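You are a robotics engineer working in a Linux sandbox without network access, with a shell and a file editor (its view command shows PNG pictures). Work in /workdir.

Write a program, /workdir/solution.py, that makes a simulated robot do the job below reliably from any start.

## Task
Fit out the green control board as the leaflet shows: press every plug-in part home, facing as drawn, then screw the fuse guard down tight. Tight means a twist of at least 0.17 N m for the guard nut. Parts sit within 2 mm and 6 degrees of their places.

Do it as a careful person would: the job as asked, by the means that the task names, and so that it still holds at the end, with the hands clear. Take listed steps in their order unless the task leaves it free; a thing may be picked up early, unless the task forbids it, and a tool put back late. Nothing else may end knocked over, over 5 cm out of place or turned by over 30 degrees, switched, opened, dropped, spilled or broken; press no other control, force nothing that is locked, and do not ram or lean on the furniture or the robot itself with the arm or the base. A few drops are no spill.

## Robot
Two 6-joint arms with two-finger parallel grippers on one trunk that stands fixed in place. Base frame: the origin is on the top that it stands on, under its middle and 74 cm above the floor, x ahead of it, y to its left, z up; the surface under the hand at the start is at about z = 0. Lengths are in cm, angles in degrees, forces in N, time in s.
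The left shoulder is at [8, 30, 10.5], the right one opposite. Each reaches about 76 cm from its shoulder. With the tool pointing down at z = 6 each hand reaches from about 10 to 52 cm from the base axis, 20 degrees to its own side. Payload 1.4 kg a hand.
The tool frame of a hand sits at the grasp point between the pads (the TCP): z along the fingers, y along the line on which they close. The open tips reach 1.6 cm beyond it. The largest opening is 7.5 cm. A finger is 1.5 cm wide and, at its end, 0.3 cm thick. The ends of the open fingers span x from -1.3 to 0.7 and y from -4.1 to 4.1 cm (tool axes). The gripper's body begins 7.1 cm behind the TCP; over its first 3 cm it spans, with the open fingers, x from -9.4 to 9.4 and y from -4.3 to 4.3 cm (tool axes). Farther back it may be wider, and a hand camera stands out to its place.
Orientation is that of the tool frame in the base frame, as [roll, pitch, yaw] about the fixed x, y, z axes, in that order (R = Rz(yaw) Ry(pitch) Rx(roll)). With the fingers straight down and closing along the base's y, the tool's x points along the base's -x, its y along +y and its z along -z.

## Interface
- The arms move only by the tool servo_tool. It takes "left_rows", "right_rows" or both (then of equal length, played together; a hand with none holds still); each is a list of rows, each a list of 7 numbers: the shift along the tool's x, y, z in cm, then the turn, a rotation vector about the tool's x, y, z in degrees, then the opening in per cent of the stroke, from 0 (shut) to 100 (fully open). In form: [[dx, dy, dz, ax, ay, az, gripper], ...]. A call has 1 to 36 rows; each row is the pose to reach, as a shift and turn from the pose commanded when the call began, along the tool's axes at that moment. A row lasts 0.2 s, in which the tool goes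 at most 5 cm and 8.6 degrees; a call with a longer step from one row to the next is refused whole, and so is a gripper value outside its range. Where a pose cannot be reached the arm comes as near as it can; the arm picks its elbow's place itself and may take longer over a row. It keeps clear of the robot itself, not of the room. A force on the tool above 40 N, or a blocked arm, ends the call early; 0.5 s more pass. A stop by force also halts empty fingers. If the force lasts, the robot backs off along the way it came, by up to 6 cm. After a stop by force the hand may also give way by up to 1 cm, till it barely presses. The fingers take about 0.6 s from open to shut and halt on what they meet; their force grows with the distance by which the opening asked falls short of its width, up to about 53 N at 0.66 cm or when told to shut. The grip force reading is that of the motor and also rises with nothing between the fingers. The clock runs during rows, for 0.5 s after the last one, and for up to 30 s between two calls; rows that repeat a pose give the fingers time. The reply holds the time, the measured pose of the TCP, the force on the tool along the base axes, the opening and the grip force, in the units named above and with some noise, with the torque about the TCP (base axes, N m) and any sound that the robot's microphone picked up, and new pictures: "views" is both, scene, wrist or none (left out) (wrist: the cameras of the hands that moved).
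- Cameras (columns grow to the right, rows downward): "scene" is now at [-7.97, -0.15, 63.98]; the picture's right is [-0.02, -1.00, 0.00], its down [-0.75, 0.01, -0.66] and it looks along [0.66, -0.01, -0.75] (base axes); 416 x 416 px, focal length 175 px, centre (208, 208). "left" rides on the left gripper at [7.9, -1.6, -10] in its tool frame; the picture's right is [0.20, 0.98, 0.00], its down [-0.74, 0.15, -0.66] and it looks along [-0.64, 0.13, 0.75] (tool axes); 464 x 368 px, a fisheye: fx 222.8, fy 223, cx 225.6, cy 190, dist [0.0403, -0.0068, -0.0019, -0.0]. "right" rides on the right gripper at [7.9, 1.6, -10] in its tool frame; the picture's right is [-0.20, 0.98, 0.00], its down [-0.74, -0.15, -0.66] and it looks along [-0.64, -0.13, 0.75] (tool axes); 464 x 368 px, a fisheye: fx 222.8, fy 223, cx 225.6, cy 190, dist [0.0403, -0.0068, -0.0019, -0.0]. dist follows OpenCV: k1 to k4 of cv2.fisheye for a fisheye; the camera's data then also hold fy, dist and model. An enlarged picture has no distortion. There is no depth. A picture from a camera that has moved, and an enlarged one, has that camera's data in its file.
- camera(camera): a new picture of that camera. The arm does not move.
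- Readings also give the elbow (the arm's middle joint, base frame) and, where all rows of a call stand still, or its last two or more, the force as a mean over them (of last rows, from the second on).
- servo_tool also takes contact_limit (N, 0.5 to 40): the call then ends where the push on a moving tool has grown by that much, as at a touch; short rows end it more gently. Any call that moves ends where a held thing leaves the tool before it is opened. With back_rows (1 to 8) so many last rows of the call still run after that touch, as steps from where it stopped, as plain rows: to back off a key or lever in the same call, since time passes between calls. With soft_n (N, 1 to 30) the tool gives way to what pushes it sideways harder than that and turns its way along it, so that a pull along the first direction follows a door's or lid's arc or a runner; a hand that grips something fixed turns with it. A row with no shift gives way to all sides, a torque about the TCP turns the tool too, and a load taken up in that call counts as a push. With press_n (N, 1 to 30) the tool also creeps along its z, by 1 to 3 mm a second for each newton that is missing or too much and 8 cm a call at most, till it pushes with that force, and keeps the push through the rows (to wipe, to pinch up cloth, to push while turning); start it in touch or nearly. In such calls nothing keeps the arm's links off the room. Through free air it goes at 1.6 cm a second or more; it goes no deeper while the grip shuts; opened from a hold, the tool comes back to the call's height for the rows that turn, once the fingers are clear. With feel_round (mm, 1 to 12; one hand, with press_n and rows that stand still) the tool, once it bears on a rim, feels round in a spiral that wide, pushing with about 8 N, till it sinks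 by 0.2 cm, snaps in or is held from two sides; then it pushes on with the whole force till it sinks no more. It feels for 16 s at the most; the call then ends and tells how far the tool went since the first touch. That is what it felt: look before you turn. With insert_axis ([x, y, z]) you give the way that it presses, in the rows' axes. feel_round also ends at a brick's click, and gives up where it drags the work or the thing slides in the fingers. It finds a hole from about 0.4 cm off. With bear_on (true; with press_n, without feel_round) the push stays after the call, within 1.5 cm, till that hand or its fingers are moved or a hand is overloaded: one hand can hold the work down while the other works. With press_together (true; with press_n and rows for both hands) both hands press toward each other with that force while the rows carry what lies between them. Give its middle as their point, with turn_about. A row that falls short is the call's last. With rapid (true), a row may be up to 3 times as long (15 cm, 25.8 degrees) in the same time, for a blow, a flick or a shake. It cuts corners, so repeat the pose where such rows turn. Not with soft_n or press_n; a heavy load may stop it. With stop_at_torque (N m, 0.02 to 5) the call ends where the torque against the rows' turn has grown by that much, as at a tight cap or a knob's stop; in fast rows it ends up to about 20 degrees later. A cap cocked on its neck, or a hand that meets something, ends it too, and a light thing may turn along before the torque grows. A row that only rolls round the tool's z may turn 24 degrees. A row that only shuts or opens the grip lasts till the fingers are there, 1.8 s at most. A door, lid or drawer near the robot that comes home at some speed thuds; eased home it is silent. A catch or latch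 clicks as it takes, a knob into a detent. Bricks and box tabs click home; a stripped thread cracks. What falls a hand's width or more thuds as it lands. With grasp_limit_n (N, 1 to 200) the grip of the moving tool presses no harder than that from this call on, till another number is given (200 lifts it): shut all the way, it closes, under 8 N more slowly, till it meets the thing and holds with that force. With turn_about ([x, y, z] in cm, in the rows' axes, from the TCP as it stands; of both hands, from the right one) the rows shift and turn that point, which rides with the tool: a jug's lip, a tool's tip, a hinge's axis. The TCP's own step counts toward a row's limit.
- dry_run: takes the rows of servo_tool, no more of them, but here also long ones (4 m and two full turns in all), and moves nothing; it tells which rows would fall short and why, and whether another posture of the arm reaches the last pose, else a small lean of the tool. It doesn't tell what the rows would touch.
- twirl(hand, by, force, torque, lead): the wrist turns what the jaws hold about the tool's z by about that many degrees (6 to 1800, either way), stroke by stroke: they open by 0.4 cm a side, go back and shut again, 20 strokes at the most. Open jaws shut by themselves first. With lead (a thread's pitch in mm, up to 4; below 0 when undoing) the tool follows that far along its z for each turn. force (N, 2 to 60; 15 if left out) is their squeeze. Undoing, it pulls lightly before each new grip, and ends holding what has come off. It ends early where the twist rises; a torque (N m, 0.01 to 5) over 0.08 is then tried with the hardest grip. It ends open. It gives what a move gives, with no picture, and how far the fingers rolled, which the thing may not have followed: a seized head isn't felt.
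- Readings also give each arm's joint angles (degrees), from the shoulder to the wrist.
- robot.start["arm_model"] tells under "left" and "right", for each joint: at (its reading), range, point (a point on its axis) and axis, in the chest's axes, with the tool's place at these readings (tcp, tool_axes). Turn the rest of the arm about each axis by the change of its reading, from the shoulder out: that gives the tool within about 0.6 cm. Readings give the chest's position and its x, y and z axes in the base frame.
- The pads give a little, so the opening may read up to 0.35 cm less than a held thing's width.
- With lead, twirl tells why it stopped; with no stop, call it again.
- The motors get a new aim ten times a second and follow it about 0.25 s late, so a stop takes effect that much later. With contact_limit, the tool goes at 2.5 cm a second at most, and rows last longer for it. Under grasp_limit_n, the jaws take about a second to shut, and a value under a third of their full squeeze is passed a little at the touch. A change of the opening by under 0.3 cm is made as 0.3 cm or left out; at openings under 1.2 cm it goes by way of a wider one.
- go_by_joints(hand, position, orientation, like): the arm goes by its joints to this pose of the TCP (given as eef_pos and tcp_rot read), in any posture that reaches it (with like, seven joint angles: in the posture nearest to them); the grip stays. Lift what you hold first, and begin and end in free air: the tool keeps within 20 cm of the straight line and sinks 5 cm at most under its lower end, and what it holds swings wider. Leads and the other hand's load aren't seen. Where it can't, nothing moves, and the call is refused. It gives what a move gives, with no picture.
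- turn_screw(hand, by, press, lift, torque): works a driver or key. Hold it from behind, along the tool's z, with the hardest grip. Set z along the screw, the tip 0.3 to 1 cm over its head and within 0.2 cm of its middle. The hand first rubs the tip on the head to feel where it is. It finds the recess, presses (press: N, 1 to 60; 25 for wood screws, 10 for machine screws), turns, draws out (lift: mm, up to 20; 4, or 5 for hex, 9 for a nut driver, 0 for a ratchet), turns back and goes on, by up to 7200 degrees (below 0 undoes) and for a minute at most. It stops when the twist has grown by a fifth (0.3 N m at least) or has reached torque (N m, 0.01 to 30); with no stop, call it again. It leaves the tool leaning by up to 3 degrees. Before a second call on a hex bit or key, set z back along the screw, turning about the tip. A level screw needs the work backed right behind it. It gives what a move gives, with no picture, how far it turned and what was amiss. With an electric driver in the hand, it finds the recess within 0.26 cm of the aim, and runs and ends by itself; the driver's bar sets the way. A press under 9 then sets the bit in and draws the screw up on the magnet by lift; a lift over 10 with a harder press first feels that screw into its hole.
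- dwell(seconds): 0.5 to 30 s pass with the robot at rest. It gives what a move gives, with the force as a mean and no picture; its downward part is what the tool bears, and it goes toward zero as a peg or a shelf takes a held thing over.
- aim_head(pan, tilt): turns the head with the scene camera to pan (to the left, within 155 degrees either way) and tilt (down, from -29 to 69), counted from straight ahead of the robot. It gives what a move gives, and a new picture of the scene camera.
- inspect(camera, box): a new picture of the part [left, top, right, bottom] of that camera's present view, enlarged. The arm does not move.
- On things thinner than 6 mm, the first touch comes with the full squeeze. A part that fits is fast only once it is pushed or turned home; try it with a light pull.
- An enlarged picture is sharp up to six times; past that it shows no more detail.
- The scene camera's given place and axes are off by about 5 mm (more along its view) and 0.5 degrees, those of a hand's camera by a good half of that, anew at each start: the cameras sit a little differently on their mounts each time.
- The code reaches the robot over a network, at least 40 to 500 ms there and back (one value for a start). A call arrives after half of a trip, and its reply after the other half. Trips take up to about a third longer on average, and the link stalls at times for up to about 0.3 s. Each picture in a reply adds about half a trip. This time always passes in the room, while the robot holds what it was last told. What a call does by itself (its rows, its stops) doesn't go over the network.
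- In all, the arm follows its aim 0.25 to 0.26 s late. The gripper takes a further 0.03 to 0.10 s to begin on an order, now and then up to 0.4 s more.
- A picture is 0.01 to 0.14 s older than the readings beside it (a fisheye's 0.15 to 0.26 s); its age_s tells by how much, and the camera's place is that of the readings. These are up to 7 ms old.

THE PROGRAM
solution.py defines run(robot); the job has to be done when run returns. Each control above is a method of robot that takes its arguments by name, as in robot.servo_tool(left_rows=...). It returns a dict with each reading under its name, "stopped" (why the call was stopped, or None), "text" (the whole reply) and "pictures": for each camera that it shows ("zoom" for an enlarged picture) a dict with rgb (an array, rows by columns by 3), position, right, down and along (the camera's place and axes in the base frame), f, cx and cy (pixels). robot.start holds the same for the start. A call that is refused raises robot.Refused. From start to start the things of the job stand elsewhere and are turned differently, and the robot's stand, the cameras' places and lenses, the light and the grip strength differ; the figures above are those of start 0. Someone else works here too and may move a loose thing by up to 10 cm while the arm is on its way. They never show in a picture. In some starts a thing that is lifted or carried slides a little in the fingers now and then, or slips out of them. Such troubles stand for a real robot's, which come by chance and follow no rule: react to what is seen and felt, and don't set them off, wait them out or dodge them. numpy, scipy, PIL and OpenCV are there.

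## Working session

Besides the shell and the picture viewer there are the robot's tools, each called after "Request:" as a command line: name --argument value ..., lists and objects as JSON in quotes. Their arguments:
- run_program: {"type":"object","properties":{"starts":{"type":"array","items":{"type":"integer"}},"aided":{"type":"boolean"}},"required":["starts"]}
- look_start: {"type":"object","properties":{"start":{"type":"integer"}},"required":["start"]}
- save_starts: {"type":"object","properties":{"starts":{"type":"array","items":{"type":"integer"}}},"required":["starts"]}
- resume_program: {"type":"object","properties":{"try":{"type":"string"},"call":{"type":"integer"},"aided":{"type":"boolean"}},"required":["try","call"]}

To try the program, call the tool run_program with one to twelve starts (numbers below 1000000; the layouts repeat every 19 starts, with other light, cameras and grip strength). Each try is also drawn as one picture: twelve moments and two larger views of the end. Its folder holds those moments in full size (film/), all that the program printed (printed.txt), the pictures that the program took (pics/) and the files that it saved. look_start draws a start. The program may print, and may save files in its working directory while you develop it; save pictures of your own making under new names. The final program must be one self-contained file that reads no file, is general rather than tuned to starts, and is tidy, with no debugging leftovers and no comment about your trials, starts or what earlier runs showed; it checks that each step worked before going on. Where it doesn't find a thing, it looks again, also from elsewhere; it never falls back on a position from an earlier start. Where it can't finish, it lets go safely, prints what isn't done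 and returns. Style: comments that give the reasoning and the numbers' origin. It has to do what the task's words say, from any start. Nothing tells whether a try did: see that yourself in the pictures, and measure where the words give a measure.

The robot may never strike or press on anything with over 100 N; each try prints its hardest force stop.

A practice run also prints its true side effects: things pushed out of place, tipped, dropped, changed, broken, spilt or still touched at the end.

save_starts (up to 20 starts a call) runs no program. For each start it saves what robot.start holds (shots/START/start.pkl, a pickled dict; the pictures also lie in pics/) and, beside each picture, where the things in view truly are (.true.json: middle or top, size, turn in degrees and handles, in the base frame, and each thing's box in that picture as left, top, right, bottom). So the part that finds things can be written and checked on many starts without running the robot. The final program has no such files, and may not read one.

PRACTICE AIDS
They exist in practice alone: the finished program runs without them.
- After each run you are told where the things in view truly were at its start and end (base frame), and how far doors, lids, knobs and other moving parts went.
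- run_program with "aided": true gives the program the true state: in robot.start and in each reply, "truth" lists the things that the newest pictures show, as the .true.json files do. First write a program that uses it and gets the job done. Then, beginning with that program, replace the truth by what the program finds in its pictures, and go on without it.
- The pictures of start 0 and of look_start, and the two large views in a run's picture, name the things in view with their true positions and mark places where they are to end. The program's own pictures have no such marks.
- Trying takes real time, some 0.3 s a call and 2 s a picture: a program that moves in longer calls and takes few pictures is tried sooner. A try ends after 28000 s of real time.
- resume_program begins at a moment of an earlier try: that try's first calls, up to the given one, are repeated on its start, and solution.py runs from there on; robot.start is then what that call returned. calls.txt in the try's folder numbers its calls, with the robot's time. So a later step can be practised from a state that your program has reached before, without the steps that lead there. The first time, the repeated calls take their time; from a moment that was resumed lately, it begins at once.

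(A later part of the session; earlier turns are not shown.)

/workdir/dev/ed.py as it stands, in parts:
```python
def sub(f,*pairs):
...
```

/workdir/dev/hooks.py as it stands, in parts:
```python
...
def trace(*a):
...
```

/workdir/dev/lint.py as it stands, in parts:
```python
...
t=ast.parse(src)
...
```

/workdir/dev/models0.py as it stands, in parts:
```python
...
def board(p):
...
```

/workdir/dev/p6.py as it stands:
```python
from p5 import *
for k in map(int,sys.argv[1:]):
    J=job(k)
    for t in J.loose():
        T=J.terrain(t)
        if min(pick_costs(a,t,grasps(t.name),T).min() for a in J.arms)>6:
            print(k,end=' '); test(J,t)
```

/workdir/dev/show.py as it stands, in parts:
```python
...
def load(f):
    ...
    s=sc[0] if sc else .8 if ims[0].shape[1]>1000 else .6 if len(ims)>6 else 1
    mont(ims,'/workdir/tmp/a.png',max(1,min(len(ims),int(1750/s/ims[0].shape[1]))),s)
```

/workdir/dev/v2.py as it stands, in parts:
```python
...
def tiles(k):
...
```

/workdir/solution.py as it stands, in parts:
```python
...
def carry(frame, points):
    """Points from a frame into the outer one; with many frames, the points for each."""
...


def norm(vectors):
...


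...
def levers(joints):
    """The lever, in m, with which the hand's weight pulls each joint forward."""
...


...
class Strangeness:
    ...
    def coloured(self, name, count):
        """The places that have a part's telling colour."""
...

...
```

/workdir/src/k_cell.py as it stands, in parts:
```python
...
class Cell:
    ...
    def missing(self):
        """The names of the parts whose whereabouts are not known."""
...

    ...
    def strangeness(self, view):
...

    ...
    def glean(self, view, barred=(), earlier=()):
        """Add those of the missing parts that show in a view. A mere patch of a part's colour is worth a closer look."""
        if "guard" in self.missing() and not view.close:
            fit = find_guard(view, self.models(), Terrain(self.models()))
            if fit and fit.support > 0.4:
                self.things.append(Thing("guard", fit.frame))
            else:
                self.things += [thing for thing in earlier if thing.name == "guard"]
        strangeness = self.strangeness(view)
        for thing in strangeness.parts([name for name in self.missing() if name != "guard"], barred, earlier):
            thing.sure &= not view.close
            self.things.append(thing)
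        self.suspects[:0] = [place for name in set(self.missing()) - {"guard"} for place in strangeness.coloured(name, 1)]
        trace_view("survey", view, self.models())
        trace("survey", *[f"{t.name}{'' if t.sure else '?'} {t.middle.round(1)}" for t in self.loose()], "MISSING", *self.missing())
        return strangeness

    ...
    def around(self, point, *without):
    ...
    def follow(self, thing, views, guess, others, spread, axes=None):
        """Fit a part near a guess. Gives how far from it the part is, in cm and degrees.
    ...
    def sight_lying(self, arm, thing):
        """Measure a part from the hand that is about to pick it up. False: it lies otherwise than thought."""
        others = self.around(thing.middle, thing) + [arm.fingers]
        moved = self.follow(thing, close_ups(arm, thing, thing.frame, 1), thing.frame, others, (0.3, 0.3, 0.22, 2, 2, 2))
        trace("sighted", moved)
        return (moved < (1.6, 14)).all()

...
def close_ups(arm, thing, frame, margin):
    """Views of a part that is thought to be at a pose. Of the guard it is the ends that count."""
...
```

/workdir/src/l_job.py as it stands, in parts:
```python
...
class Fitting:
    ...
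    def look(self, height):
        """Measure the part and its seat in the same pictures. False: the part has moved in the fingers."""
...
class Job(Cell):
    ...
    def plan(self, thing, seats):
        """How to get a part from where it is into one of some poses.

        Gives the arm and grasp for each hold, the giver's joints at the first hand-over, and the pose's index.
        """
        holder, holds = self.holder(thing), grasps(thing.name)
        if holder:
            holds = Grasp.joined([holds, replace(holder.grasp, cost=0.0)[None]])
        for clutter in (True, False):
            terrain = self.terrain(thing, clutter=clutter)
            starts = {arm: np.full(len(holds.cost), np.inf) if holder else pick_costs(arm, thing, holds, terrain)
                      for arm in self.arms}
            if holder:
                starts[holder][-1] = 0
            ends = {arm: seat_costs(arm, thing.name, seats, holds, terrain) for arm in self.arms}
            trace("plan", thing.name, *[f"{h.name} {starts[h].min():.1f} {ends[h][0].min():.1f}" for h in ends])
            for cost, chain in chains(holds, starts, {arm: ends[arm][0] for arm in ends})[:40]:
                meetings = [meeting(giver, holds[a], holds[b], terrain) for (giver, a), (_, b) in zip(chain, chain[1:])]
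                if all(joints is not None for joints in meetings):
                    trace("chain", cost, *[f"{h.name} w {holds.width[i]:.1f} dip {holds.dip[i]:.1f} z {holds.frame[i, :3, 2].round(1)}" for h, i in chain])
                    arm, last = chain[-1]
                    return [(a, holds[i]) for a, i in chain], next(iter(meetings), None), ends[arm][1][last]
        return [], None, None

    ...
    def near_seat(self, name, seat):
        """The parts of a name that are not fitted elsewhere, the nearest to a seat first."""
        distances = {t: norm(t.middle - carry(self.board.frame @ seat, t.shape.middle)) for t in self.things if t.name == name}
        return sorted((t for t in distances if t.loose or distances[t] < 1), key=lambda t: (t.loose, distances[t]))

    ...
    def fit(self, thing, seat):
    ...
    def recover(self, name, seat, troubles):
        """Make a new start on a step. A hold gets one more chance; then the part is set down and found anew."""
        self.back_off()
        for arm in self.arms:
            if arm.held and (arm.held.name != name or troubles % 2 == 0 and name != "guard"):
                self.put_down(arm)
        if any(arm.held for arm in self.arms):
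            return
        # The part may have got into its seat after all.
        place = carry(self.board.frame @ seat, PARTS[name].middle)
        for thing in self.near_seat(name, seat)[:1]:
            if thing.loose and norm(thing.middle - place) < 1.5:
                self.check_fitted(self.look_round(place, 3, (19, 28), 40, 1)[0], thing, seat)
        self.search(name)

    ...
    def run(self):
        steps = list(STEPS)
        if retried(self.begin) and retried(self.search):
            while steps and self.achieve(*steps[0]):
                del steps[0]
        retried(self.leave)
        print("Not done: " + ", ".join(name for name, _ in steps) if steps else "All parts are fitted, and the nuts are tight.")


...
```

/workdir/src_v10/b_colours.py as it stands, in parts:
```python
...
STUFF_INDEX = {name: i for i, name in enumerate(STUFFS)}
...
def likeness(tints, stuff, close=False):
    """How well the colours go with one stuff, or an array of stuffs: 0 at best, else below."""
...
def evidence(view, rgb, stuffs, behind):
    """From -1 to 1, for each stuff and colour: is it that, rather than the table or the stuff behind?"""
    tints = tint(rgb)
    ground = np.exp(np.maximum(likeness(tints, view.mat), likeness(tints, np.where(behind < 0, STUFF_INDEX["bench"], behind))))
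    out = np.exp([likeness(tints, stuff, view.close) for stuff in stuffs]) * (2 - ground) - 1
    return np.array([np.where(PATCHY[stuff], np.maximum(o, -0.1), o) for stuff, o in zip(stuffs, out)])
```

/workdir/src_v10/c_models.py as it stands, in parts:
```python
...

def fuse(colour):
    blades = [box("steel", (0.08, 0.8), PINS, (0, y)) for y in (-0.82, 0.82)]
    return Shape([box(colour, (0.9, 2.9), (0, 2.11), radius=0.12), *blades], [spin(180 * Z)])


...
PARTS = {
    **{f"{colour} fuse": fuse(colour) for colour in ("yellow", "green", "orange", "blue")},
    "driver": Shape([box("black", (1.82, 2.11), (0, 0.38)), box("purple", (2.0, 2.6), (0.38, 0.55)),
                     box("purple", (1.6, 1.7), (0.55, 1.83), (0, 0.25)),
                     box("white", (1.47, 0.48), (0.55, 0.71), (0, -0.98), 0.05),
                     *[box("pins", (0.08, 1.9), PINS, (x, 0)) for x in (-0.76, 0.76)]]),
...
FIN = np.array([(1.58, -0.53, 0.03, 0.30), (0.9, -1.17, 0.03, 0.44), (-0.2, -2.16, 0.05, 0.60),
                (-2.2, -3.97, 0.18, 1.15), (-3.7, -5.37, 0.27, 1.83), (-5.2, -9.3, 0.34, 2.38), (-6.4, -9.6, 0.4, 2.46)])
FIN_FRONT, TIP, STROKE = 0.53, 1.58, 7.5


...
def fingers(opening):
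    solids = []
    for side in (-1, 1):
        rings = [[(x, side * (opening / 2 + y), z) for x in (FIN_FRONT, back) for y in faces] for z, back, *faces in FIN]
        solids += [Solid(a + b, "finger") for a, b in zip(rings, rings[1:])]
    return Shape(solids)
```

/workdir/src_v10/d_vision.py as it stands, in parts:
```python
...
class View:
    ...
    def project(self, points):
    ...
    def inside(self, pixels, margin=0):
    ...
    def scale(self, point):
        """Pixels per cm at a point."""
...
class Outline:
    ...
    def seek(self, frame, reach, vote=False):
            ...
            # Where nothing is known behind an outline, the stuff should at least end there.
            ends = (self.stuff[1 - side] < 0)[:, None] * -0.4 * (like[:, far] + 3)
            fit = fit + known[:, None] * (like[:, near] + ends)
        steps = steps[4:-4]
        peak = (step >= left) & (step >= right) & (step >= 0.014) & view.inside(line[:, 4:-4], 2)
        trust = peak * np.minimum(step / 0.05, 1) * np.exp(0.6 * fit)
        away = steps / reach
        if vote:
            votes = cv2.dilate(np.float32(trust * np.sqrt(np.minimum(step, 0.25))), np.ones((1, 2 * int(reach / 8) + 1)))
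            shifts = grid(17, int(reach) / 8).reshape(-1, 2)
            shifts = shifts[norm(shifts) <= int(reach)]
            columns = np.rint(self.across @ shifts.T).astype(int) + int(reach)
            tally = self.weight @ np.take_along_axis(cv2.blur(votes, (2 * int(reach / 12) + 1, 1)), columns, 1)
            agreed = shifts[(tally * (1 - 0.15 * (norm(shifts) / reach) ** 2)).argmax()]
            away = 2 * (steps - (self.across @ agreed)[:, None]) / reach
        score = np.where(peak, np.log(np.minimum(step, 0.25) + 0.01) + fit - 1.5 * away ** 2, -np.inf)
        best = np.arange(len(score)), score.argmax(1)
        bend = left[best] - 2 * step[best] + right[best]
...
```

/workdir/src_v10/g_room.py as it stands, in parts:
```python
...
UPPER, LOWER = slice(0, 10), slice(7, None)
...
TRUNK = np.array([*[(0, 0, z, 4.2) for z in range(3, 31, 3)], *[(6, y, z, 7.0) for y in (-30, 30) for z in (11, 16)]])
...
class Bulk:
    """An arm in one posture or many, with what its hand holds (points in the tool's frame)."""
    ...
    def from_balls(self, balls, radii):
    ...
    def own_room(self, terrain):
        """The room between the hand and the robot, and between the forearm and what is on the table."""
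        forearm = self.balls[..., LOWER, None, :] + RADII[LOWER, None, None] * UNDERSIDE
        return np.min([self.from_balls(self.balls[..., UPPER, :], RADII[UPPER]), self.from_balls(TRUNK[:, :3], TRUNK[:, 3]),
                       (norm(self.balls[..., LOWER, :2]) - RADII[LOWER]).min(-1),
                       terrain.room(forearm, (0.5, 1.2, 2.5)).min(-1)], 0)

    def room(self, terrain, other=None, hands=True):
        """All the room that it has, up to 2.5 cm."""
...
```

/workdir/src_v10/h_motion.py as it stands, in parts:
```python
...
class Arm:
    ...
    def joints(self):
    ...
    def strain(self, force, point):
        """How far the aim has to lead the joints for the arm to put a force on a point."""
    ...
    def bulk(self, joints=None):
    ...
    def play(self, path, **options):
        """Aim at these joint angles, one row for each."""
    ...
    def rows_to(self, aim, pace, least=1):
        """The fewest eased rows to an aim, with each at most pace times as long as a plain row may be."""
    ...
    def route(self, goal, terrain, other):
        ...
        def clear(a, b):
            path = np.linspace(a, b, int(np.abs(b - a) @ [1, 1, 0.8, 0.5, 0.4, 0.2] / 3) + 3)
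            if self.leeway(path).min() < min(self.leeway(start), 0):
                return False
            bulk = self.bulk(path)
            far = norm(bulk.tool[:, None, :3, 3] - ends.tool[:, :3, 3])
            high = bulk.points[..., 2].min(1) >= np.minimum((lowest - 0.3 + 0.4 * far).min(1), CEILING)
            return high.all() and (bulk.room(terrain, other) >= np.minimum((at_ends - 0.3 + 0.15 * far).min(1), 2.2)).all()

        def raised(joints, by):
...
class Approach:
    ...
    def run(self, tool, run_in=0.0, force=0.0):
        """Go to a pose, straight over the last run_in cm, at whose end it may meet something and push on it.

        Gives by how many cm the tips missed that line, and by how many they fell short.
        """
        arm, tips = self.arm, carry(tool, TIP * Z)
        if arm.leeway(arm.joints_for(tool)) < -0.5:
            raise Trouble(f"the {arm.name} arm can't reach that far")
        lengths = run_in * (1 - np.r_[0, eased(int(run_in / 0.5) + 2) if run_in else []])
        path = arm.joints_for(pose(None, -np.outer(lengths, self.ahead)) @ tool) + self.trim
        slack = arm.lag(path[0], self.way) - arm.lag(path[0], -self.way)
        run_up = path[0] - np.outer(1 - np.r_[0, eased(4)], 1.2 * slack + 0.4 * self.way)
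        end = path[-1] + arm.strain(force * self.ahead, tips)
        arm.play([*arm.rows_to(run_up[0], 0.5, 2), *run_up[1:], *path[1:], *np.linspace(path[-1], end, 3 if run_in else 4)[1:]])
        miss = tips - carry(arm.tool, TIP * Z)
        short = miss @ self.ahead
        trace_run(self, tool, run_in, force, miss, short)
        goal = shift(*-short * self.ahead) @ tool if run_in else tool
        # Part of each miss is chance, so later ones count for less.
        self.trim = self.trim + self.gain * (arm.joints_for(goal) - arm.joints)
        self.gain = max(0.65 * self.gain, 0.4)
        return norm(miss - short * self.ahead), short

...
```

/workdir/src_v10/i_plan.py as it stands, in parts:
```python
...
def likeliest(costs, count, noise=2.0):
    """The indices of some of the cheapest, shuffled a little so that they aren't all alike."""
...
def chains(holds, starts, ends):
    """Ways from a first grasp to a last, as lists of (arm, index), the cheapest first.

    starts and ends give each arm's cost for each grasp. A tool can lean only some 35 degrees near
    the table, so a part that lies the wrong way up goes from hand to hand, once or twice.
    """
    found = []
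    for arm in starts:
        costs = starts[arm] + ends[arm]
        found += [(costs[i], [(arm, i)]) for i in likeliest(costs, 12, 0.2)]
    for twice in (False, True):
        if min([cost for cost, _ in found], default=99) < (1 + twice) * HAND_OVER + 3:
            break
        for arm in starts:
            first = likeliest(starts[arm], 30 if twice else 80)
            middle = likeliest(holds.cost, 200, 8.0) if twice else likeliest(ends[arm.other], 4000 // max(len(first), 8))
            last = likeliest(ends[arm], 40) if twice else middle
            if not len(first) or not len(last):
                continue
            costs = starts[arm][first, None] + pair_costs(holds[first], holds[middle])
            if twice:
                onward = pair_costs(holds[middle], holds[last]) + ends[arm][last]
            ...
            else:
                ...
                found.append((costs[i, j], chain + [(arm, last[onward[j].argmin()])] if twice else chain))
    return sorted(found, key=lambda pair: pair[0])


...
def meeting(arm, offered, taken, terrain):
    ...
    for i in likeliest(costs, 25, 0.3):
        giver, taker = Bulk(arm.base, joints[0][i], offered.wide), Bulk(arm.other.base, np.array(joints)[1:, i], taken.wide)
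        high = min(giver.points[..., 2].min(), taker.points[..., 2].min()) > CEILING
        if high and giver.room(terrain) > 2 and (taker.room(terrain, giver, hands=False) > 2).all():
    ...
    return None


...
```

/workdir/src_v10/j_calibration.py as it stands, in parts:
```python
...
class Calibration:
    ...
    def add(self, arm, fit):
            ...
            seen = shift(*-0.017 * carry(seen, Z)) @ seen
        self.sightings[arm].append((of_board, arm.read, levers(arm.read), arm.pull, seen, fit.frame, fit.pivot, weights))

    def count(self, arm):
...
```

```bash
cd /workdir/dev; cat > /tmp/e.py <<'EOF'
from ed import *
sub('b_colours.py',('''    ground = np.exp(np.maximum(likeness(tints, view.mat), likeness(tints, np.where(behind < 0, STUFF_INDEX["bench"], behind))))
''','''    behind = np.where(behind < 0, STUFF_INDEX["bench"], behind)
    ground = np.exp(np.maximum(likeness(tints, view.mat), likeness(tints, behind)))
'''))
sub('c_models.py',('''                (-2.2, -3.97, 0.18, 1.15), (-3.7, -5.37, 0.27, 1.83), (-5.2, -9.3, 0.34, 2.38), (-6.4, -9.6, 0.4, 2.46)])
''','''                (-2.2, -3.97, 0.18, 1.15), (-3.7, -5.37, 0.27, 1.83), (-5.2, -9.3, 0.34, 2.38),
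                (-6.4, -9.6, 0.4, 2.46)])
'''),('''for y in faces] for z, back, *faces in FIN]
''','''for y in faces]
                 for z, back, *faces in FIN]
'''))
sub('d_vision.py',('''            votes = cv2.dilate(np.float32(trust * np.sqrt(np.minimum(step, 0.25))), np.ones((1, 2 * int(reach / 8) + 1)))
''','''            votes = np.float32(trust * np.sqrt(np.minimum(step, 0.25)))
            votes = cv2.dilate(votes, np.ones((1, 2 * int(reach / 8) + 1)))
'''))
sub('g_room.py',('''RADII[UPPER]), self.from_balls(TRUNK[:, :3], TRUNK[:, 3]),
''','''RADII[UPPER]),
                       self.from_balls(TRUNK[:, :3], TRUNK[:, 3]),
'''))
sub('h_motion.py',('''            return high.all() and (bulk.room(terrain, other) >= np.minimum((at_ends - 0.3 + 0.15 * far).min(1), 2.2)).all()
''','''            needed = np.minimum((at_ends - 0.3 + 0.15 * far).min(1), 2.2)
            return high.all() and (bulk.room(terrain, other) >= needed).all()
'''),('''        end = path[-1] + arm.strain(force * self.ahead, tips)
        arm.play([*arm.rows_to(run_up[0], 0.5, 2), *run_up[1:], *path[1:], *np.linspace(path[-1], end, 3 if run_in else 4)[1:]])
''','''        push = np.linspace(path[-1], path[-1] + arm.strain(force * self.ahead, tips), 3 if run_in else 4)
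        arm.play([*arm.rows_to(run_up[0], 0.5, 2), *run_up[1:], *path[1:], *push[1:]])
'''))
sub('i_plan.py',('''            middle = likeliest(holds.cost, 200, 8.0) if twice else likeliest(ends[arm.other], 4000 // max(len(first), 8))
''','''            middle = (likeliest(holds.cost, 200, 8.0) if twice
                      else likeliest(ends[arm.other], 4000 // max(len(first), 8)))
'''),('''        giver, taker = Bulk(arm.base, joints[0][i], offered.wide), Bulk(arm.other.base, np.array(joints)[1:, i], taken.wide)
''','''        giver = Bulk(arm.base, joints[0][i], offered.wide)
        taker = Bulk(arm.other.base, np.array(joints)[1:, i], taken.wide)
'''),('''            break
        for arm in starts:
            first''','''            break
        for arm in starts:
            first'''),('''    return sorted(found, key=lambda pair: pair[0])
''','''    return [chain for _, chain in sorted(found, key=lambda pair: pair[0])]
'''))
sub('j_calibration.py',('''        self.sightings[arm].append((of_board, arm.read, levers(arm.read), arm.pull, seen, fit.frame, fit.pivot, weights))
''','''        posture = arm.read, levers(arm.read), arm.pull
        self.sightings[arm].append((of_board, *posture, seen, fit.frame, fit.pivot, weights))
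'''))
sub('k_cell.py',('''Add those of the missing parts that show in a view. A mere patch of a part's colour is worth a closer look.''','''Add the missing parts that show in a view. A mere patch of a part's colour is worth a closer look.'''),
('''        self.suspects[:0] = [place for name in set(self.missing()) - {"guard"} for place in strangeness.coloured(name, 1)]
''','''        self.suspects[:0] = [place for name in self.missing() if name != "guard"
                             for place in strangeness.coloured(name, 1)]
'''),
('''        others = self.around(thing.middle, thing) + [arm.fingers]
        moved = self.follow(thing, close_ups(arm, thing, thing.frame, 1), thing.frame, others, (0.3, 0.3, 0.22, 2, 2, 2))
''','''        views, others = close_ups(arm, thing, thing.frame, 1), self.around(thing.middle, thing) + [arm.fingers]
        moved = self.follow(thing, views, thing.frame, others, (0.3, 0.3, 0.22, 2, 2, 2))
'''))
sub('l_job.py',('''        distances = {t: norm(t.middle - carry(self.board.frame @ seat, t.shape.middle)) for t in self.things if t.name == name}
''','''        place = carry(self.board.frame @ seat, PARTS[name].middle)
        distances = {t: norm(t.middle - place) for t in self.things if t.name == name}
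'''),('''        print("Not done: " + ", ".join(name for name, _ in steps) if steps else "All parts are fitted, and the nuts are tight.")
''','''        left = ", ".join(name for name, _ in steps)
        print(f"Not done: {left}" if left else "All parts are fitted, and the nuts are tight.")
'''),('''for cost, chain in chains(''','''for chain in chains('''),('''trace("chain", cost, *[''','''trace("chain", *['''))
EOF
PYTHONPATH=.:$PYTHONPATH python /tmp/e.py; python build.py final; python lint.py; awk 'length>120{print FILENAME":"FNR": "length": "$0}' ../solution.py; grep -n "chains(" *.py ../src/*.py | cut -c1-80; ls ../tmp | head -50
```

```text
2987 lines
unused: []
unused methods/attrs: []
unknown attrs: ['equations', 'start', 'Refused', 'catch_warnings', 'simplefilter']
long lines []
p1.py:22:        chain,_=J.workable(thing,holds,chains(holds,starts,ends),terrai
p2.py:14:        C=chains(holds,starts,ends); chain,_=J.workable(thing,holds,C,t
p3.py:8:    C=chains(holds,starts,ends)
../src/i_plan.py:272:def chains(holds, starts, ends):
../src/l_job.py:288:            for chain in chains(holds, starts, {arm: ends[ar
CAL.pkl
PF1.pkl
PF2.pkl
PP.pkl
a.png
b.png
boardfit.pkl
boardviews.pkl
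c0.png
c4_0.pkl
c4_0.png
c4_12.png
c4_2.png
c4_5.pkl
c4_5.png
cal.pkl
fb.pkl
fing.pkl
k1_015_start0.pkl
k1_015_start12.pkl
k1_015_start2.pkl
k1_015_start8.pkl
k1_016_start0.pkl
k1_016_start12.pkl
k1_016_start2.pkl
k1_016_start8.pkl
k1_018_start21.pkl
k1_018_start22.pkl
k1_018_start24.pkl
k1_018_start27.pkl
nut.pkl
o1.txt
o2.txt
p1.txt
partviews.pkl
sv0.pkl
sv0.png
sv1.pkl
sv1.png
sv10.pkl
sv10.png
sv11.pkl
sv11.png
sv12.pkl
sv12.png
sv13.pkl
sv13.png
sv14.pkl
sv14.png
sv15.pkl
```

```bash
cd /workdir/dev; cat > /tmp/e.py <<'EOF'
from ed import *
sub('k_cell.py',('''[place for name in self.missing() if name != "guard"
''','''[place for name in dict.fromkeys(self.missing()) if name != "guard"
'''))
sub('c_models.py',('''def fuse(colour):
''','''def fuse(colour):
    """The leaflet draws a fuse without its print, and its blades are alike, so either way round will do."""
'''))
EOF
PYTHONPATH=.:$PYTHONPATH python /tmp/e.py; python build.py 6000; cp -r ../src ../src_v11; timeout 200 python p6.py 16 2>&1 | tail -3 | cut -c1-300
```

```text
3121 lines
```

Request:
run_program --starts '[154,164,169,152]'

```text
start 154: the program ran to its end; ended at 2086 s after 1008 calls; force stops 0; side effects: none; picture: runs/030_start154/film.png
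truly, at the start (base frame, cm): white standoff middle [41.9, -12.8, 1.7], turned -21.0 degrees; white standoff middle [39.9, -35.7, 1.7], turned -35.0 degrees; fuse guard middle [25.8, -49.7, 2.3], turned -110.0 degrees; yellow fuse middle [47.1, 18.1, 0.5], turned 20.0 degrees; green fuse middle [30.3, -4.0, 0.5], turned 67.0 degrees; orange fuse middle [39.9, -29.5, 0.5], turned -2.0 degrees; blue fuse middle [29.0, -11.8, 2.5], turned 102.0 degrees; driver module middle [41.5, -3.8, 1.4], turned 42.0 degrees; driver module middle [32.4, 21.2, 1.4], turned -146.0 degrees; driver module middle [37.4, -10.1, 1.0], turned -154.0 degrees; cube relay middle [39.8, 7.3, 3.0], turned -131.0 degrees; cube relay middle [13.9, 12.6, 1.7], turned 24.0 degrees; processor module middle [16.5, 19.3, 1.1], turned -90.0 degrees; radio module middle [42.7, -18.7, 1.1], turned 150.0 degrees; arming plug middle [15.7, -24.9, 0.7], turned -45.0 degrees; guard nut middle [36.2, -23.3, 0.8], turned 89.0 degrees
truly, at the end (base frame, cm): white standoff middle [31.7, -27.4, 3.1], turned 100.0 degrees; fuse guard middle [31.7, -18.5, 5.0], turned 90.0 degrees; yellow fuse middle [31.7, -13.2, 3.1], turned -90.0 degrees; driver module middle [26.5, -14.0, 2.9], turned -89.0 degrees; driver module middle [26.5, -18.2, 2.9], turned -90.0 degrees; driver module middle [26.5, -9.7, 2.9], turned -90.0 degrees; cube relay middle [26.5, -22.5, 3.3], turned -90.0 degrees; cube relay middle [26.5, -27.3, 3.3], turned -90.0 degrees; processor module middle [21.3, -11.9, 2.7], turned -91.0 degrees; radio module middle [21.3, -19.3, 3.5], turned -89.0 degrees; arming plug middle [21.3, -26.1, 3.4], turned -90.0 degrees; guard nut middle [31.7, -9.8, 5.9], turned 19.0 degrees; guard nut middle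 [31.7, -27.4, 5.9], turned 109.0 degrees
Trouble with the yellow fuse: the left arm stopped: stopped in row 12 (left hand): the held thing left the tool; the commanded pose is now the measured one
Trouble with the driver: the left arm stopped: stopped in row 6 (left hand): the held thing left the tool; the commanded pose is now the measured one
All parts are fitted, and the nuts are tight.

start 164: the program ran to its end; ended at 2072 s after 999 calls; force stops 0; side effects: none; picture: runs/030_start164/film.png
truly, at the start (base frame, cm): white standoff middle [43.3, -28.5, 1.7], turned -44.0 degrees; white standoff middle [41.7, -22.4, 1.7], turned -100.0 degrees; fuse guard middle [34.7, -52.7, 2.3], turned -91.0 degrees; yellow fuse middle [27.5, -10.5, 1.1], turned -85.0 degrees; green fuse middle [10.0, -12.1, 0.5], turned -71.0 degrees; orange fuse middle [22.6, -31.2, 1.4], turned 180.0 degrees; blue fuse middle [11.9, 3.3, 0.5], turned 147.0 degrees; driver module middle [35.6, 2.3, 2.5], turned 90.0 degrees; driver module middle [27.4, 3.2, 2.1], turned -16.0 degrees; driver module middle [44.9, -21.4, 1.4], turned -159.0 degrees; cube relay middle [20.4, -6.9, 1.7], turned -105.0 degrees; cube relay middle [28.8, 17.6, 1.7], turned 37.0 degrees; processor module middle [23.3, 13.8, 1.0], turned 2.0 degrees; radio module middle [20.6, -12.8, 1.2], turned -119.0 degrees; arming plug middle [48.5, 9.9, 0.7], turned -23.0 degrees; guard nut middle [20.3, -36.1, 0.8], turned -141.0 degrees
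truly, at the end (base frame, cm): white standoff middle [36.7, -32.4, 3.1], turned -27.0 degrees; fuse guard middle [36.7, -23.5, 5.0], turned 90.0 degrees; driver module middle [31.5, -18.9, 3.0], turned -90.0 degrees; driver module middle [31.5, -23.1, 2.9], turned -91.0 degrees; driver module middle [31.5, -14.7, 2.9], turned -89.0 degrees; cube relay middle [31.5, -27.5, 3.3], turned -90.0 degrees; cube relay middle [31.5, -32.3, 3.3], turned -90.0 degrees; processor module middle [26.3, -16.9, 2.7], turned -90.0 degrees; radio module middle [26.3, -24.3, 3.5], turned -90.0 degrees; arming plug middle [26.3, -31.1, 3.4], turned -90.0 degrees; guard nut middle [36.7, -14.7, 5.9], turned -148.0 degrees; guard nut middle [36.7, -32.3, 5.9], turned 122.0 degrees
Trouble with the processor: the fingers have met something by the processor
All parts are fitted, and the nuts are tight.

start 169: the program ran to its end; ended at 2123 s after 1077 calls; force stops 0; side effects: none; picture: runs/030_start169/film.png
truly, at the start (base frame, cm): white standoff middle [44.4, -8.8, 1.7], turned 77.0 degrees; white standoff middle [20.6, -16.3, 1.7], turned -53.0 degrees; fuse guard middle [39.6, -27.4, 2.3], turned -100.0 degrees; yellow fuse middle [46.6, -1.8, 0.5], turned 74.0 degrees; green fuse middle [46.9, 10.8, 0.5], turned -152.0 degrees; orange fuse middle [49.2, -10.0, 0.5], turned 131.0 degrees; blue fuse middle [34.4, 5.3, 2.5], turned -90.0 degrees; driver module middle [25.1, 40.2, 1.2], turned 38.0 degrees; driver module middle [41.6, 22.6, 2.1], turned -112.0 degrees; driver module middle [17.9, 22.2, 1.4], turned 177.0 degrees; cube relay middle [27.3, 15.9, 1.6], turned 12.0 degrees; cube relay middle [30.3, 40.7, 1.4], turned -177.0 degrees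; processor module middle [35.2, 43.2, 1.1], turned -9.0 degrees; radio module middle [53.5, 30.2, 1.1], turned 54.0 degrees; arming plug middle [18.3, 34.3, 0.7], turned 144.0 degrees; guard nut middle [19.9, -1.3, 0.8], turned -47.0 degrees
truly, at the end (base frame, cm): white standoff middle [36.7, 10.2, 3.1], turned -2.0 degrees; white standoff middle [36.7, -7.4, 3.1], turned 141.0 degrees; fuse guard middle [36.7, 1.5, 5.0], turned -90.0 degrees; yellow fuse middle [36.7, 6.9, 3.0], turned -90.0 degrees; green fuse middle [36.7, 3.3, 3.1], turned 90.0 degrees; orange fuse middle [36.7, -0.4, 3.1], turned -90.0 degrees; blue fuse middle [36.7, -4.0, 3.0], turned 90.0 degrees; driver module middle [31.5, 1.9, 2.9], turned -90.0 degrees; driver module middle [31.5, 10.2, 2.9], turned -90.0 degrees; driver module middle [31.5, 6.0, 2.9], turned -90.0 degrees; cube relay middle [31.5, -2.6, 3.3], turned -90.0 degrees; cube relay middle [31.5, -7.3, 3.3], turned -90.0 degrees; processor module middle [26.3, 8.1, 2.7], turned -90.0 degrees; radio module middle [26.3, 0.7, 3.5], turned -90.0 degrees; arming plug middle [26.3, -6.2, 3.4], turned -90.0 degrees; guard nut middle [36.7, 10.3, 5.9], turned -4.0 degrees
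Trouble with the driver: the left arm stopped: stopped in row 1 (left hand): the held thing left the tool; the commanded pose is now the measured one
Trouble with the driver: the right arm stopped: stopped in row 9 (right hand): the held thing left the tool; the commanded pose is now the measured one
Trouble with the arming plug: the right arm stopped: stopped in row 8 (right hand): the held thing left the tool; the commanded pose is now the measured one
All parts are fitted, and the nuts are tight.

start 152: the program ran to its end; ended at 2931 s after 1357 calls; force stops 0; side effects: none; picture: runs/030_start152/film.png
truly, at the start (base frame, cm): white standoff middle [26.8, -15.4, 2.3], turned -126.0 degrees; white standoff middle [22.6, -35.7, 1.7], turned 45.0 degrees; fuse guard middle [36.6, -30.4, 2.3], turned -90.0 degrees; yellow fuse middle [51.9, 21.3, 0.5], turned 101.0 degrees; green fuse middle [41.6, 41.1, 0.5], turned 111.0 degrees; orange fuse middle [48.4, -11.3, 0.5], turned -171.0 degrees; blue fuse middle [43.6, 9.9, 0.5], turned 146.0 degrees; driver module middle [48.0, 30.3, 1.3], turned -1.0 degrees; driver module middle [25.8, 38.4, 1.4], turned -159.0 degrees; driver module middle [50.7, 29.2, 1.4], turned -169.0 degrees; cube relay middle [27.7, 35.3, 1.8], turned 89.0 degrees; cube relay middle [48.7, 12.1, 1.7], turned 96.0 degrees; processor module middle [19.2, 11.9, 1.1], turned 144.0 degrees; radio module middle [42.3, 0.7, 1.1], turned -52.0 degrees; arming plug middle [51.0, -1.1, 0.7], turned 114.0 degrees; guard nut middle [44.3, -23.0, 0.8], turned -16.0 degrees
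truly, at the end (base frame, cm): fuse guard middle [36.6, -30.4, 2.3], turned -90.0 degrees; yellow fuse middle [36.7, 1.9, 3.1], turned -90.0 degrees; green fuse middle [36.7, -1.7, 3.1], turned 90.0 degrees; orange fuse middle [36.7, -5.4, 3.1], turned 90.0 degrees; blue fuse middle [36.7, -9.0, 3.1], turned 90.0 degrees; driver module middle [31.5, 5.3, 3.0], turned -90.0 degrees; driver module middle [31.5, -3.2, 2.9], turned -90.0 degrees; driver module middle [31.5, 1.1, 2.9], turned -91.0 degrees; cube relay middle [31.5, -12.3, 3.3], turned -90.0 degrees; cube relay middle [31.5, -7.6, 3.3], turned -90.0 degrees; processor module middle [26.3, 3.1, 2.7], turned -90.0 degrees; radio module middle [26.3, -4.3, 3.5], turned -90.0 degrees; arming plug middle [26.3, -11.1, 3.4], turned -90.0 degrees
Trouble with the relay: the left arm stopped: stopped in row 3 (left hand): the arm was blocked; the commanded pose is now the measured one
Trouble with the relay: the left arm stopped: stopped in row 3 (left hand): the arm was blocked; the commanded pose is now the measured one
Trouble with the relay: the left arm stopped: stopped in row 8 (left hand): the held thing left the tool; the commanded pose is now the measured one
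Trouble with the arming plug: the fingers don't get round the arming plug
Trouble with the standoff: no standoff is in sight
Trouble with the standoff: there is no standoff where one seemed to be
Trouble with the standoff: there is no room to pick up the standoff
Trouble with the standoff: there is no standoff where one seemed to be
Trouble with the standoff: the fingers missed the standoff
Trouble with the standoff: there is no room to pick up the standoff
Trouble with the standoff: there is no room to pick up the standoff
Trouble with the standoff: there is no room to pick up the standoff
Trouble with the standoff: there is no room to pick up the standoff
Trouble with the standoff: there is no room to pick up the standoff
Trouble with the standoff: there is no standoff where one seemed to be
Trouble with the standoff: there is no room to pick up the standoff
Trouble with the standoff: there is no room to pick up the standoff
Trouble with the standoff: the fingers missed the standoff
Not done: standoff, guard, nut, nut
```

```bash
cd /workdir; grep -a -E "STEP|TROUBLE|nudge |put down|anyhow" runs/030_start152/log.txt | cut -c1-110 | awk '/STEP/{printf "%s:%s%s ", $1,$4,$NF; next}{print ""; print}' | cut -c1-200; echo; grep -a -E "survey" runs/030_start152/log.txt | grep -av "#" | awk '{s=$1; for(i=3;i<=NF;i++) if($i ~ /^standoff/) s=s" "$i" "$(i+1)$(i+2)" "$(i+3)" "$(i+4); print s}' | uniq -f1 | cut -c1-120 | head -50; grep -a -E "examine standoff|seated" runs/030_start152/log.txt | cut -c1-90
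```

```text
439:yellow0 
 454 c258 anyhow radio right 0.30 [0. 0. 0.] 1.60

 479 c269 put down radio [16.43 -1.9   2.64]
595:green0 676:orange0 824:blue0 920:driver0 1055:driver0 1169:driver0 1286:relay0 
1419 c683 TROUBLE the left arm stopped: stopped in row 3 (left hand): the arm was blocked; the commanded pose 
1419:relay1 
1470 c701 TROUBLE the left arm stopped: stopped in row 3 (left hand): the arm was blocked; the commanded pose 
1470:relay2 
1475 c704 put down relay [ 16.37 -11.82   3.7 ]
1564:relay0 
1607 c772 TROUBLE the left arm stopped: stopped in row 8 (left hand): the held thing left the tool; the comman
1607:relay1 1699:arming0 
1767 c847 TROUBLE the fingers don't get round the arming plug
1767:arming1 1843:radio0 1952:processor0 2029:standoff0 2095:standoff0 
2095 c986 TROUBLE no standoff is in sight
2095:standoff1 
2232 c1071 TROUBLE there is no standoff where one seemed to be
2232:standoff2 
2274 c1097 TROUBLE there is no room to pick up the standoff
2274:standoff3 
2326 c1113 TROUBLE there is no standoff where one seemed to be
2326:standoff4 
2412 c1165 TROUBLE the fingers missed the standoff
2412:standoff5 
2439 c1185 TROUBLE there is no room to pick up the standoff
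2439:standoff6 
2493 c1203 TROUBLE there is no room to pick up the standoff
2493:standoff7 
2548 c1221 TROUBLE there is no room to pick up the standoff
2548:standoff8 
2600 c1238 TROUBLE there is no room to pick up the standoff
2600:standoff9 
2654 c1255 TROUBLE there is no room to pick up the standoff
2654:standoff10 
2706 c1272 TROUBLE there is no standoff where one seemed to be
2706:standoff11 
2750 c1300 anyhow standoff right 5.67 [-8.  0.  0.] 0.70

2799 c1311 TROUBLE there is no room to pick up the standoff
2799:standoff12 
2851 c1327 TROUBLE there is no room to pick up the standoff
2851:standoff13 
2921 c1352 TROUBLE the fingers missed the standoff

116 standoff [22.7 -35.7 1.7] standoff? [55.1 -49.9 1.6]
161 standoff [22.7 -35.7 1.7] standoff? [55.6 -54.5 1.
173 standoff [22.7 -35.7 1.7] standoff? [54.8 -54.2 1.1]
184 standoff [22.7 -35.7 1.7] standoff? [64.5 -52.3 1.4]
202 standoff [22.7 -35.7 1.7] standoff   
229 standoff [22.7 -35.7 1.7] standoff? [-1.767.1 1.1] MISSING
250 standoff [22.7 -35.7 1.7] standoff? [1.4 61.6 0.6]
260 standoff [22.7 -35.7 1.7] standoff? [2. 58.2 1.4]
273 standoff [22.7 -35.7 1.7] standoff? [-2.657.8 1.6] MISSING
284 standoff [22.7 -35.7 1.7] standoff? [0.9 65.3 1.8]
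297 standoff [22.7 -35.7 1.7] standoff   
306 standoff [22.7 -35.7 1.7] standoff? [57.9 -48.7 0.8]
332 standoff [22.7 -35.7 1.7] standoff   
364 standoff [22.7 -35.7 1.7] standoff? [32.821.1 3.1] MISSING
375 standoff [22.7 -35.7 1.7] standoff   
1492 standoff [22.7 -35.7 1.7] standoff? [60.3 -48.8 1.
1612 standoff [22.8 -35.7 1.7] standoff? [61.8 -53. 2.
2106 standoff? [55.1 -49.7 1.9]
2128 standoff? [61.3 -53.5 1.6]
2140 standoff   
2154 standoff? [29.4 -73.6 1.1]
2168 standoff? [32.85.3 5.1] MISSING
2188 standoff? [37.5.7 2.6] MISSING
2199 standoff? [35.712.2 0.6] MISSING
2210 standoff   
2217 standoff [-0.771.8 1.8] MISSING
2242 standoff? [56.6 -63.4 0.3]
2263 standoff? [55.5 -55.9 1.
2310 standoff [55.4 -55.7 1.
2332 standoff? [54.4 -66.4 1.2]
2358 standoff   
2361 standoff? [54.9 -56.5 1.
2374 standoff   
2385 standoff? [55.3 -53.6 0.7]
2423 standoff [54.6 -55. 2.5]
2474 standoff [54.7 -55.4 0.7]
2529 standoff [54.8 -55.2 0.7]
2583 standoff [55.1 -55.5 0.7]
2636 standoff [54.7 -55.3 1.4]
2689 standoff [54.8 -55.2 1.5]
2714 standoff   
2727 standoff? [63. -51.1 1.9]
2742 standoff? [54.9 -55.4 1.
2835 standoff [54.6 -54.3 1.7]
2886 standoff [54.7 -55.3 1.5]
 141 c81   #28 examine standoff sup 0.38 merit 0.60
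 170 c98   #32 examine standoff sup 0.42 merit 1.61
 181 c105   #34 examine standoff sup 0.58 merit 1.60
 197 c114   #36 examine standoff sup 0.08 merit -0.36
 247 c143   #42 examine standoff sup 0.44 merit 1.38
 257 c149   #44 examine standoff sup 0.26 merit 2.32
 270 c157   #46 examine standoff sup 0.51 merit 2.84
 279 c163   #48 examine standoff sup 0.39 merit 1.85
 292 c171   #50 examine standoff sup 0.35 merit 3.10
 324 c193   #54 examine standoff sup 0.52 merit 0.57
 371 c217   #63 examine standoff sup 0.53 merit 0.74
1513 c725   #233 examine standoff sup 0.37 merit 0.68
1634 c789   #250 examine standoff sup 0.30 merit 0.29
2038 c962   #305 examine standoff sup 0.90 merit 2.22
2095 c986   #314 seated sup 0.74 merit 0.87
2095 c986 seated [-0.02 -0.04  0.07] [ 0.11  0.67 -0.07]
2123 c1006   #318 examine standoff sup 0.47 merit 0.48
2136 c1014   #320 examine standoff sup 0.23 merit 0.01
2160 c1028   #324 examine standoff sup 0.23 merit 0.12
2184 c1039   #327 examine standoff sup 0.18 merit -1.45
2195 c1045   #330 examine standoff sup 0.74 merit 0.18
2206 c1052   #334 examine standoff sup 0.43 merit 0.25
2232 c1071   #338 examine standoff sup 0.30 merit 1.27
2259 c1089   #342 examine standoff sup 0.22 merit 0.09
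2274 c1097   #344 examine standoff sup 0.49 merit 1.72
2326 c1113   #349 examine standoff sup 0.41 merit 1.55
2353 c1131   #353 examine standoff sup 0.24 merit 0.62
2371 c1141   #356 examine standoff sup 0.40 merit 1.65
2394 c1156   #360 examine standoff sup 0.58 merit 1.60
2439 c1185   #367 examine standoff sup 0.52 merit 1.52
2493 c1203   #372 examine standoff sup 0.54 merit 1.81
2548 c1221   #377 examine standoff sup 0.43 merit 1.43
2600 c1238   #382 examine standoff sup 0.46 merit 1.48
2654 c1255   #387 examine standoff sup 0.48 merit 1.59
2706 c1272   #392 examine standoff sup 0.33 merit 1.60
2736 c1292   #397 examine standoff sup 0.32 merit 0.54
2750 c1300   #399 examine standoff sup 0.48 merit 1.41
2799 c1311   #402 examine standoff sup 0.54 merit 1.33
2851 c1327   #407 examine standoff sup 0.50 merit 1.59
2903 c1344   #412 examine standoff sup 0.56 merit 1.97
```

View /workdir/runs/030_start152/film.png

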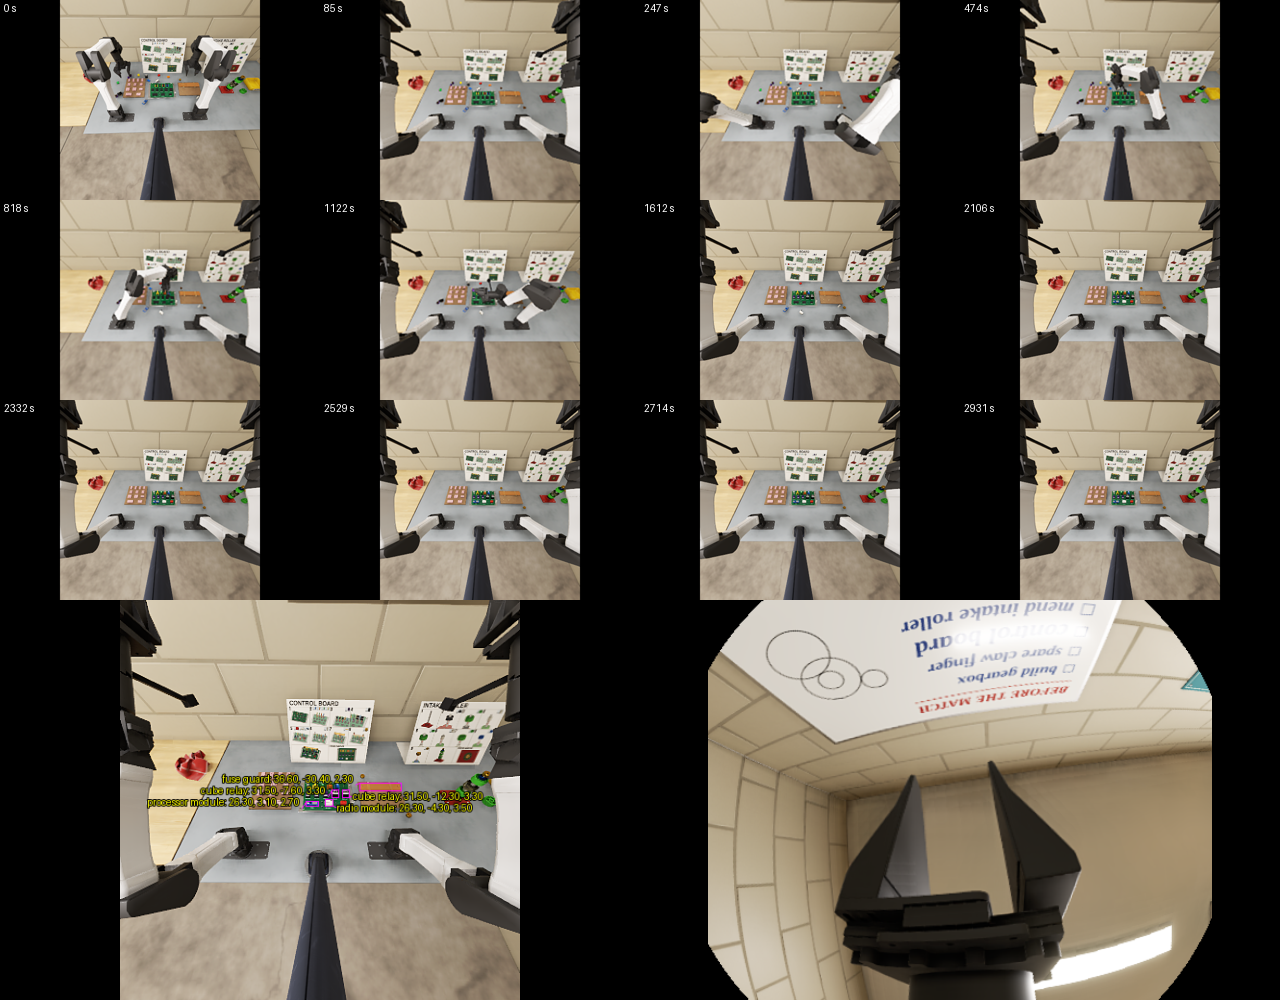

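```bash
cd /workdir/dev; cat > /tmp/v.py <<'EOF'
from show import *
import re
run='030_start152'; P=np.array([26.8,-15.4,2.3]); tiles=[]
for f in sorted(glob.glob(f'/workdir/runs/{run}/d/*_survey.pkl')):
    d=load(f); v=d['views'][0]; px=v.project(P)
    if v.inside(px,5):
        n=int(os.path.basename(f)[:4])
        if not v.close and len([t for t in tiles if not t[0]])>=3 and n<315 or not v.close and n>316: continue
        h=int(5*v.scale(P)); im=cv2.getRectSubPix(np.ascontiguousarray(v.picture['rgb']),(2*h,2*h),tuple(map(float,px)))
        im=cv2.resize(im,(260,260),interpolation=cv2.INTER_CUBIC); cv2.putText(im,'%d %.1f'%(n,v.rgb[int(px[1]),int(px[0])].max()),(3,14),0,0.5,(0,255,255),1); tiles.append((v.close,im))
print(len(tiles)); ims=[t[1] for t in tiles][:10]
while len(ims)%5: ims.append(ims[0]*0)
cv2.imwrite('/workdir/tmp/a.png',np.vstack([np.hstack(ims[i:i+5]) for i in range(0,len(ims),5)])[...,::-1])
EOF
PYTHONPATH=.:$PYTHONPATH python /tmp/v.py; cd ..; grep -a "candidate standoff" runs/030_start152/log.txt | tr -d '[]' | awk '($5-26.8)^2+($6+15.4)^2<16' | head; grep -a " scan " runs/030_start152/log.txt | tr -d '[]' | awk '$1<440{printf "(%d %d) ",$4,$5}'; echo; for r in runs/029* runs/030*; do grep -a "examine" $r/log.txt | awk -v r=$(basename $r) '{for(i=1;i<=NF;i++) if($i=="sup" && $(i+1)<0.68 && $0!~/standoff/) print r,$0}'; done | cut -c1-100
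```

```text
4
(55 -49) (55 -54) (63 -50) (59 -49) (28 -81) (35 2) (-1 67) (1 61) (1 58) (-2 57) (0 65) (26 2) (26 -9) (36 -9) (30 28) (40 28) (30 16) (40 16) (32 21) (28 -24) (38 -24) (28 -36) (38 -36) (16 24) (17 37) (7 45) (16 -24) (17 -37) (7 -45) 
029_start178  144 c89   #32 examine relay sup 0.34 merit -1.76
029_start178  166 c101   #36 examine relay sup 0.20 merit -1.06
029_start178  179 c109   #39 examine relay sup 0.45 merit -0.25
029_start178  206 c123   #45 examine yellow fuse sup 0.59 merit 6.89
029_start187  134 c81   #28 examine driver sup 0.40 merit -0.07
029_start187  318 c169   #63 examine green fuse sup 0.57 merit 3.09
029_start187  662 c319   #115 examine driver sup 0.14 merit -1.25
030_start154 1612 c821   #283 examine nut sup 0.67 merit 2.40
030_start169  120 c80   #29 examine driver sup 0.64 merit 5.85
030_start169  535 c297   #99 examine driver sup 0.64 merit 4.08
030_start169  705 c387   #129 examine driver sup 0.63 merit 5.18
030_start169  781 c437   #148 examine driver sup 0.59 merit 4.56
030_start169  791 c443   #151 examine driver sup 0.62 merit 4.13
```

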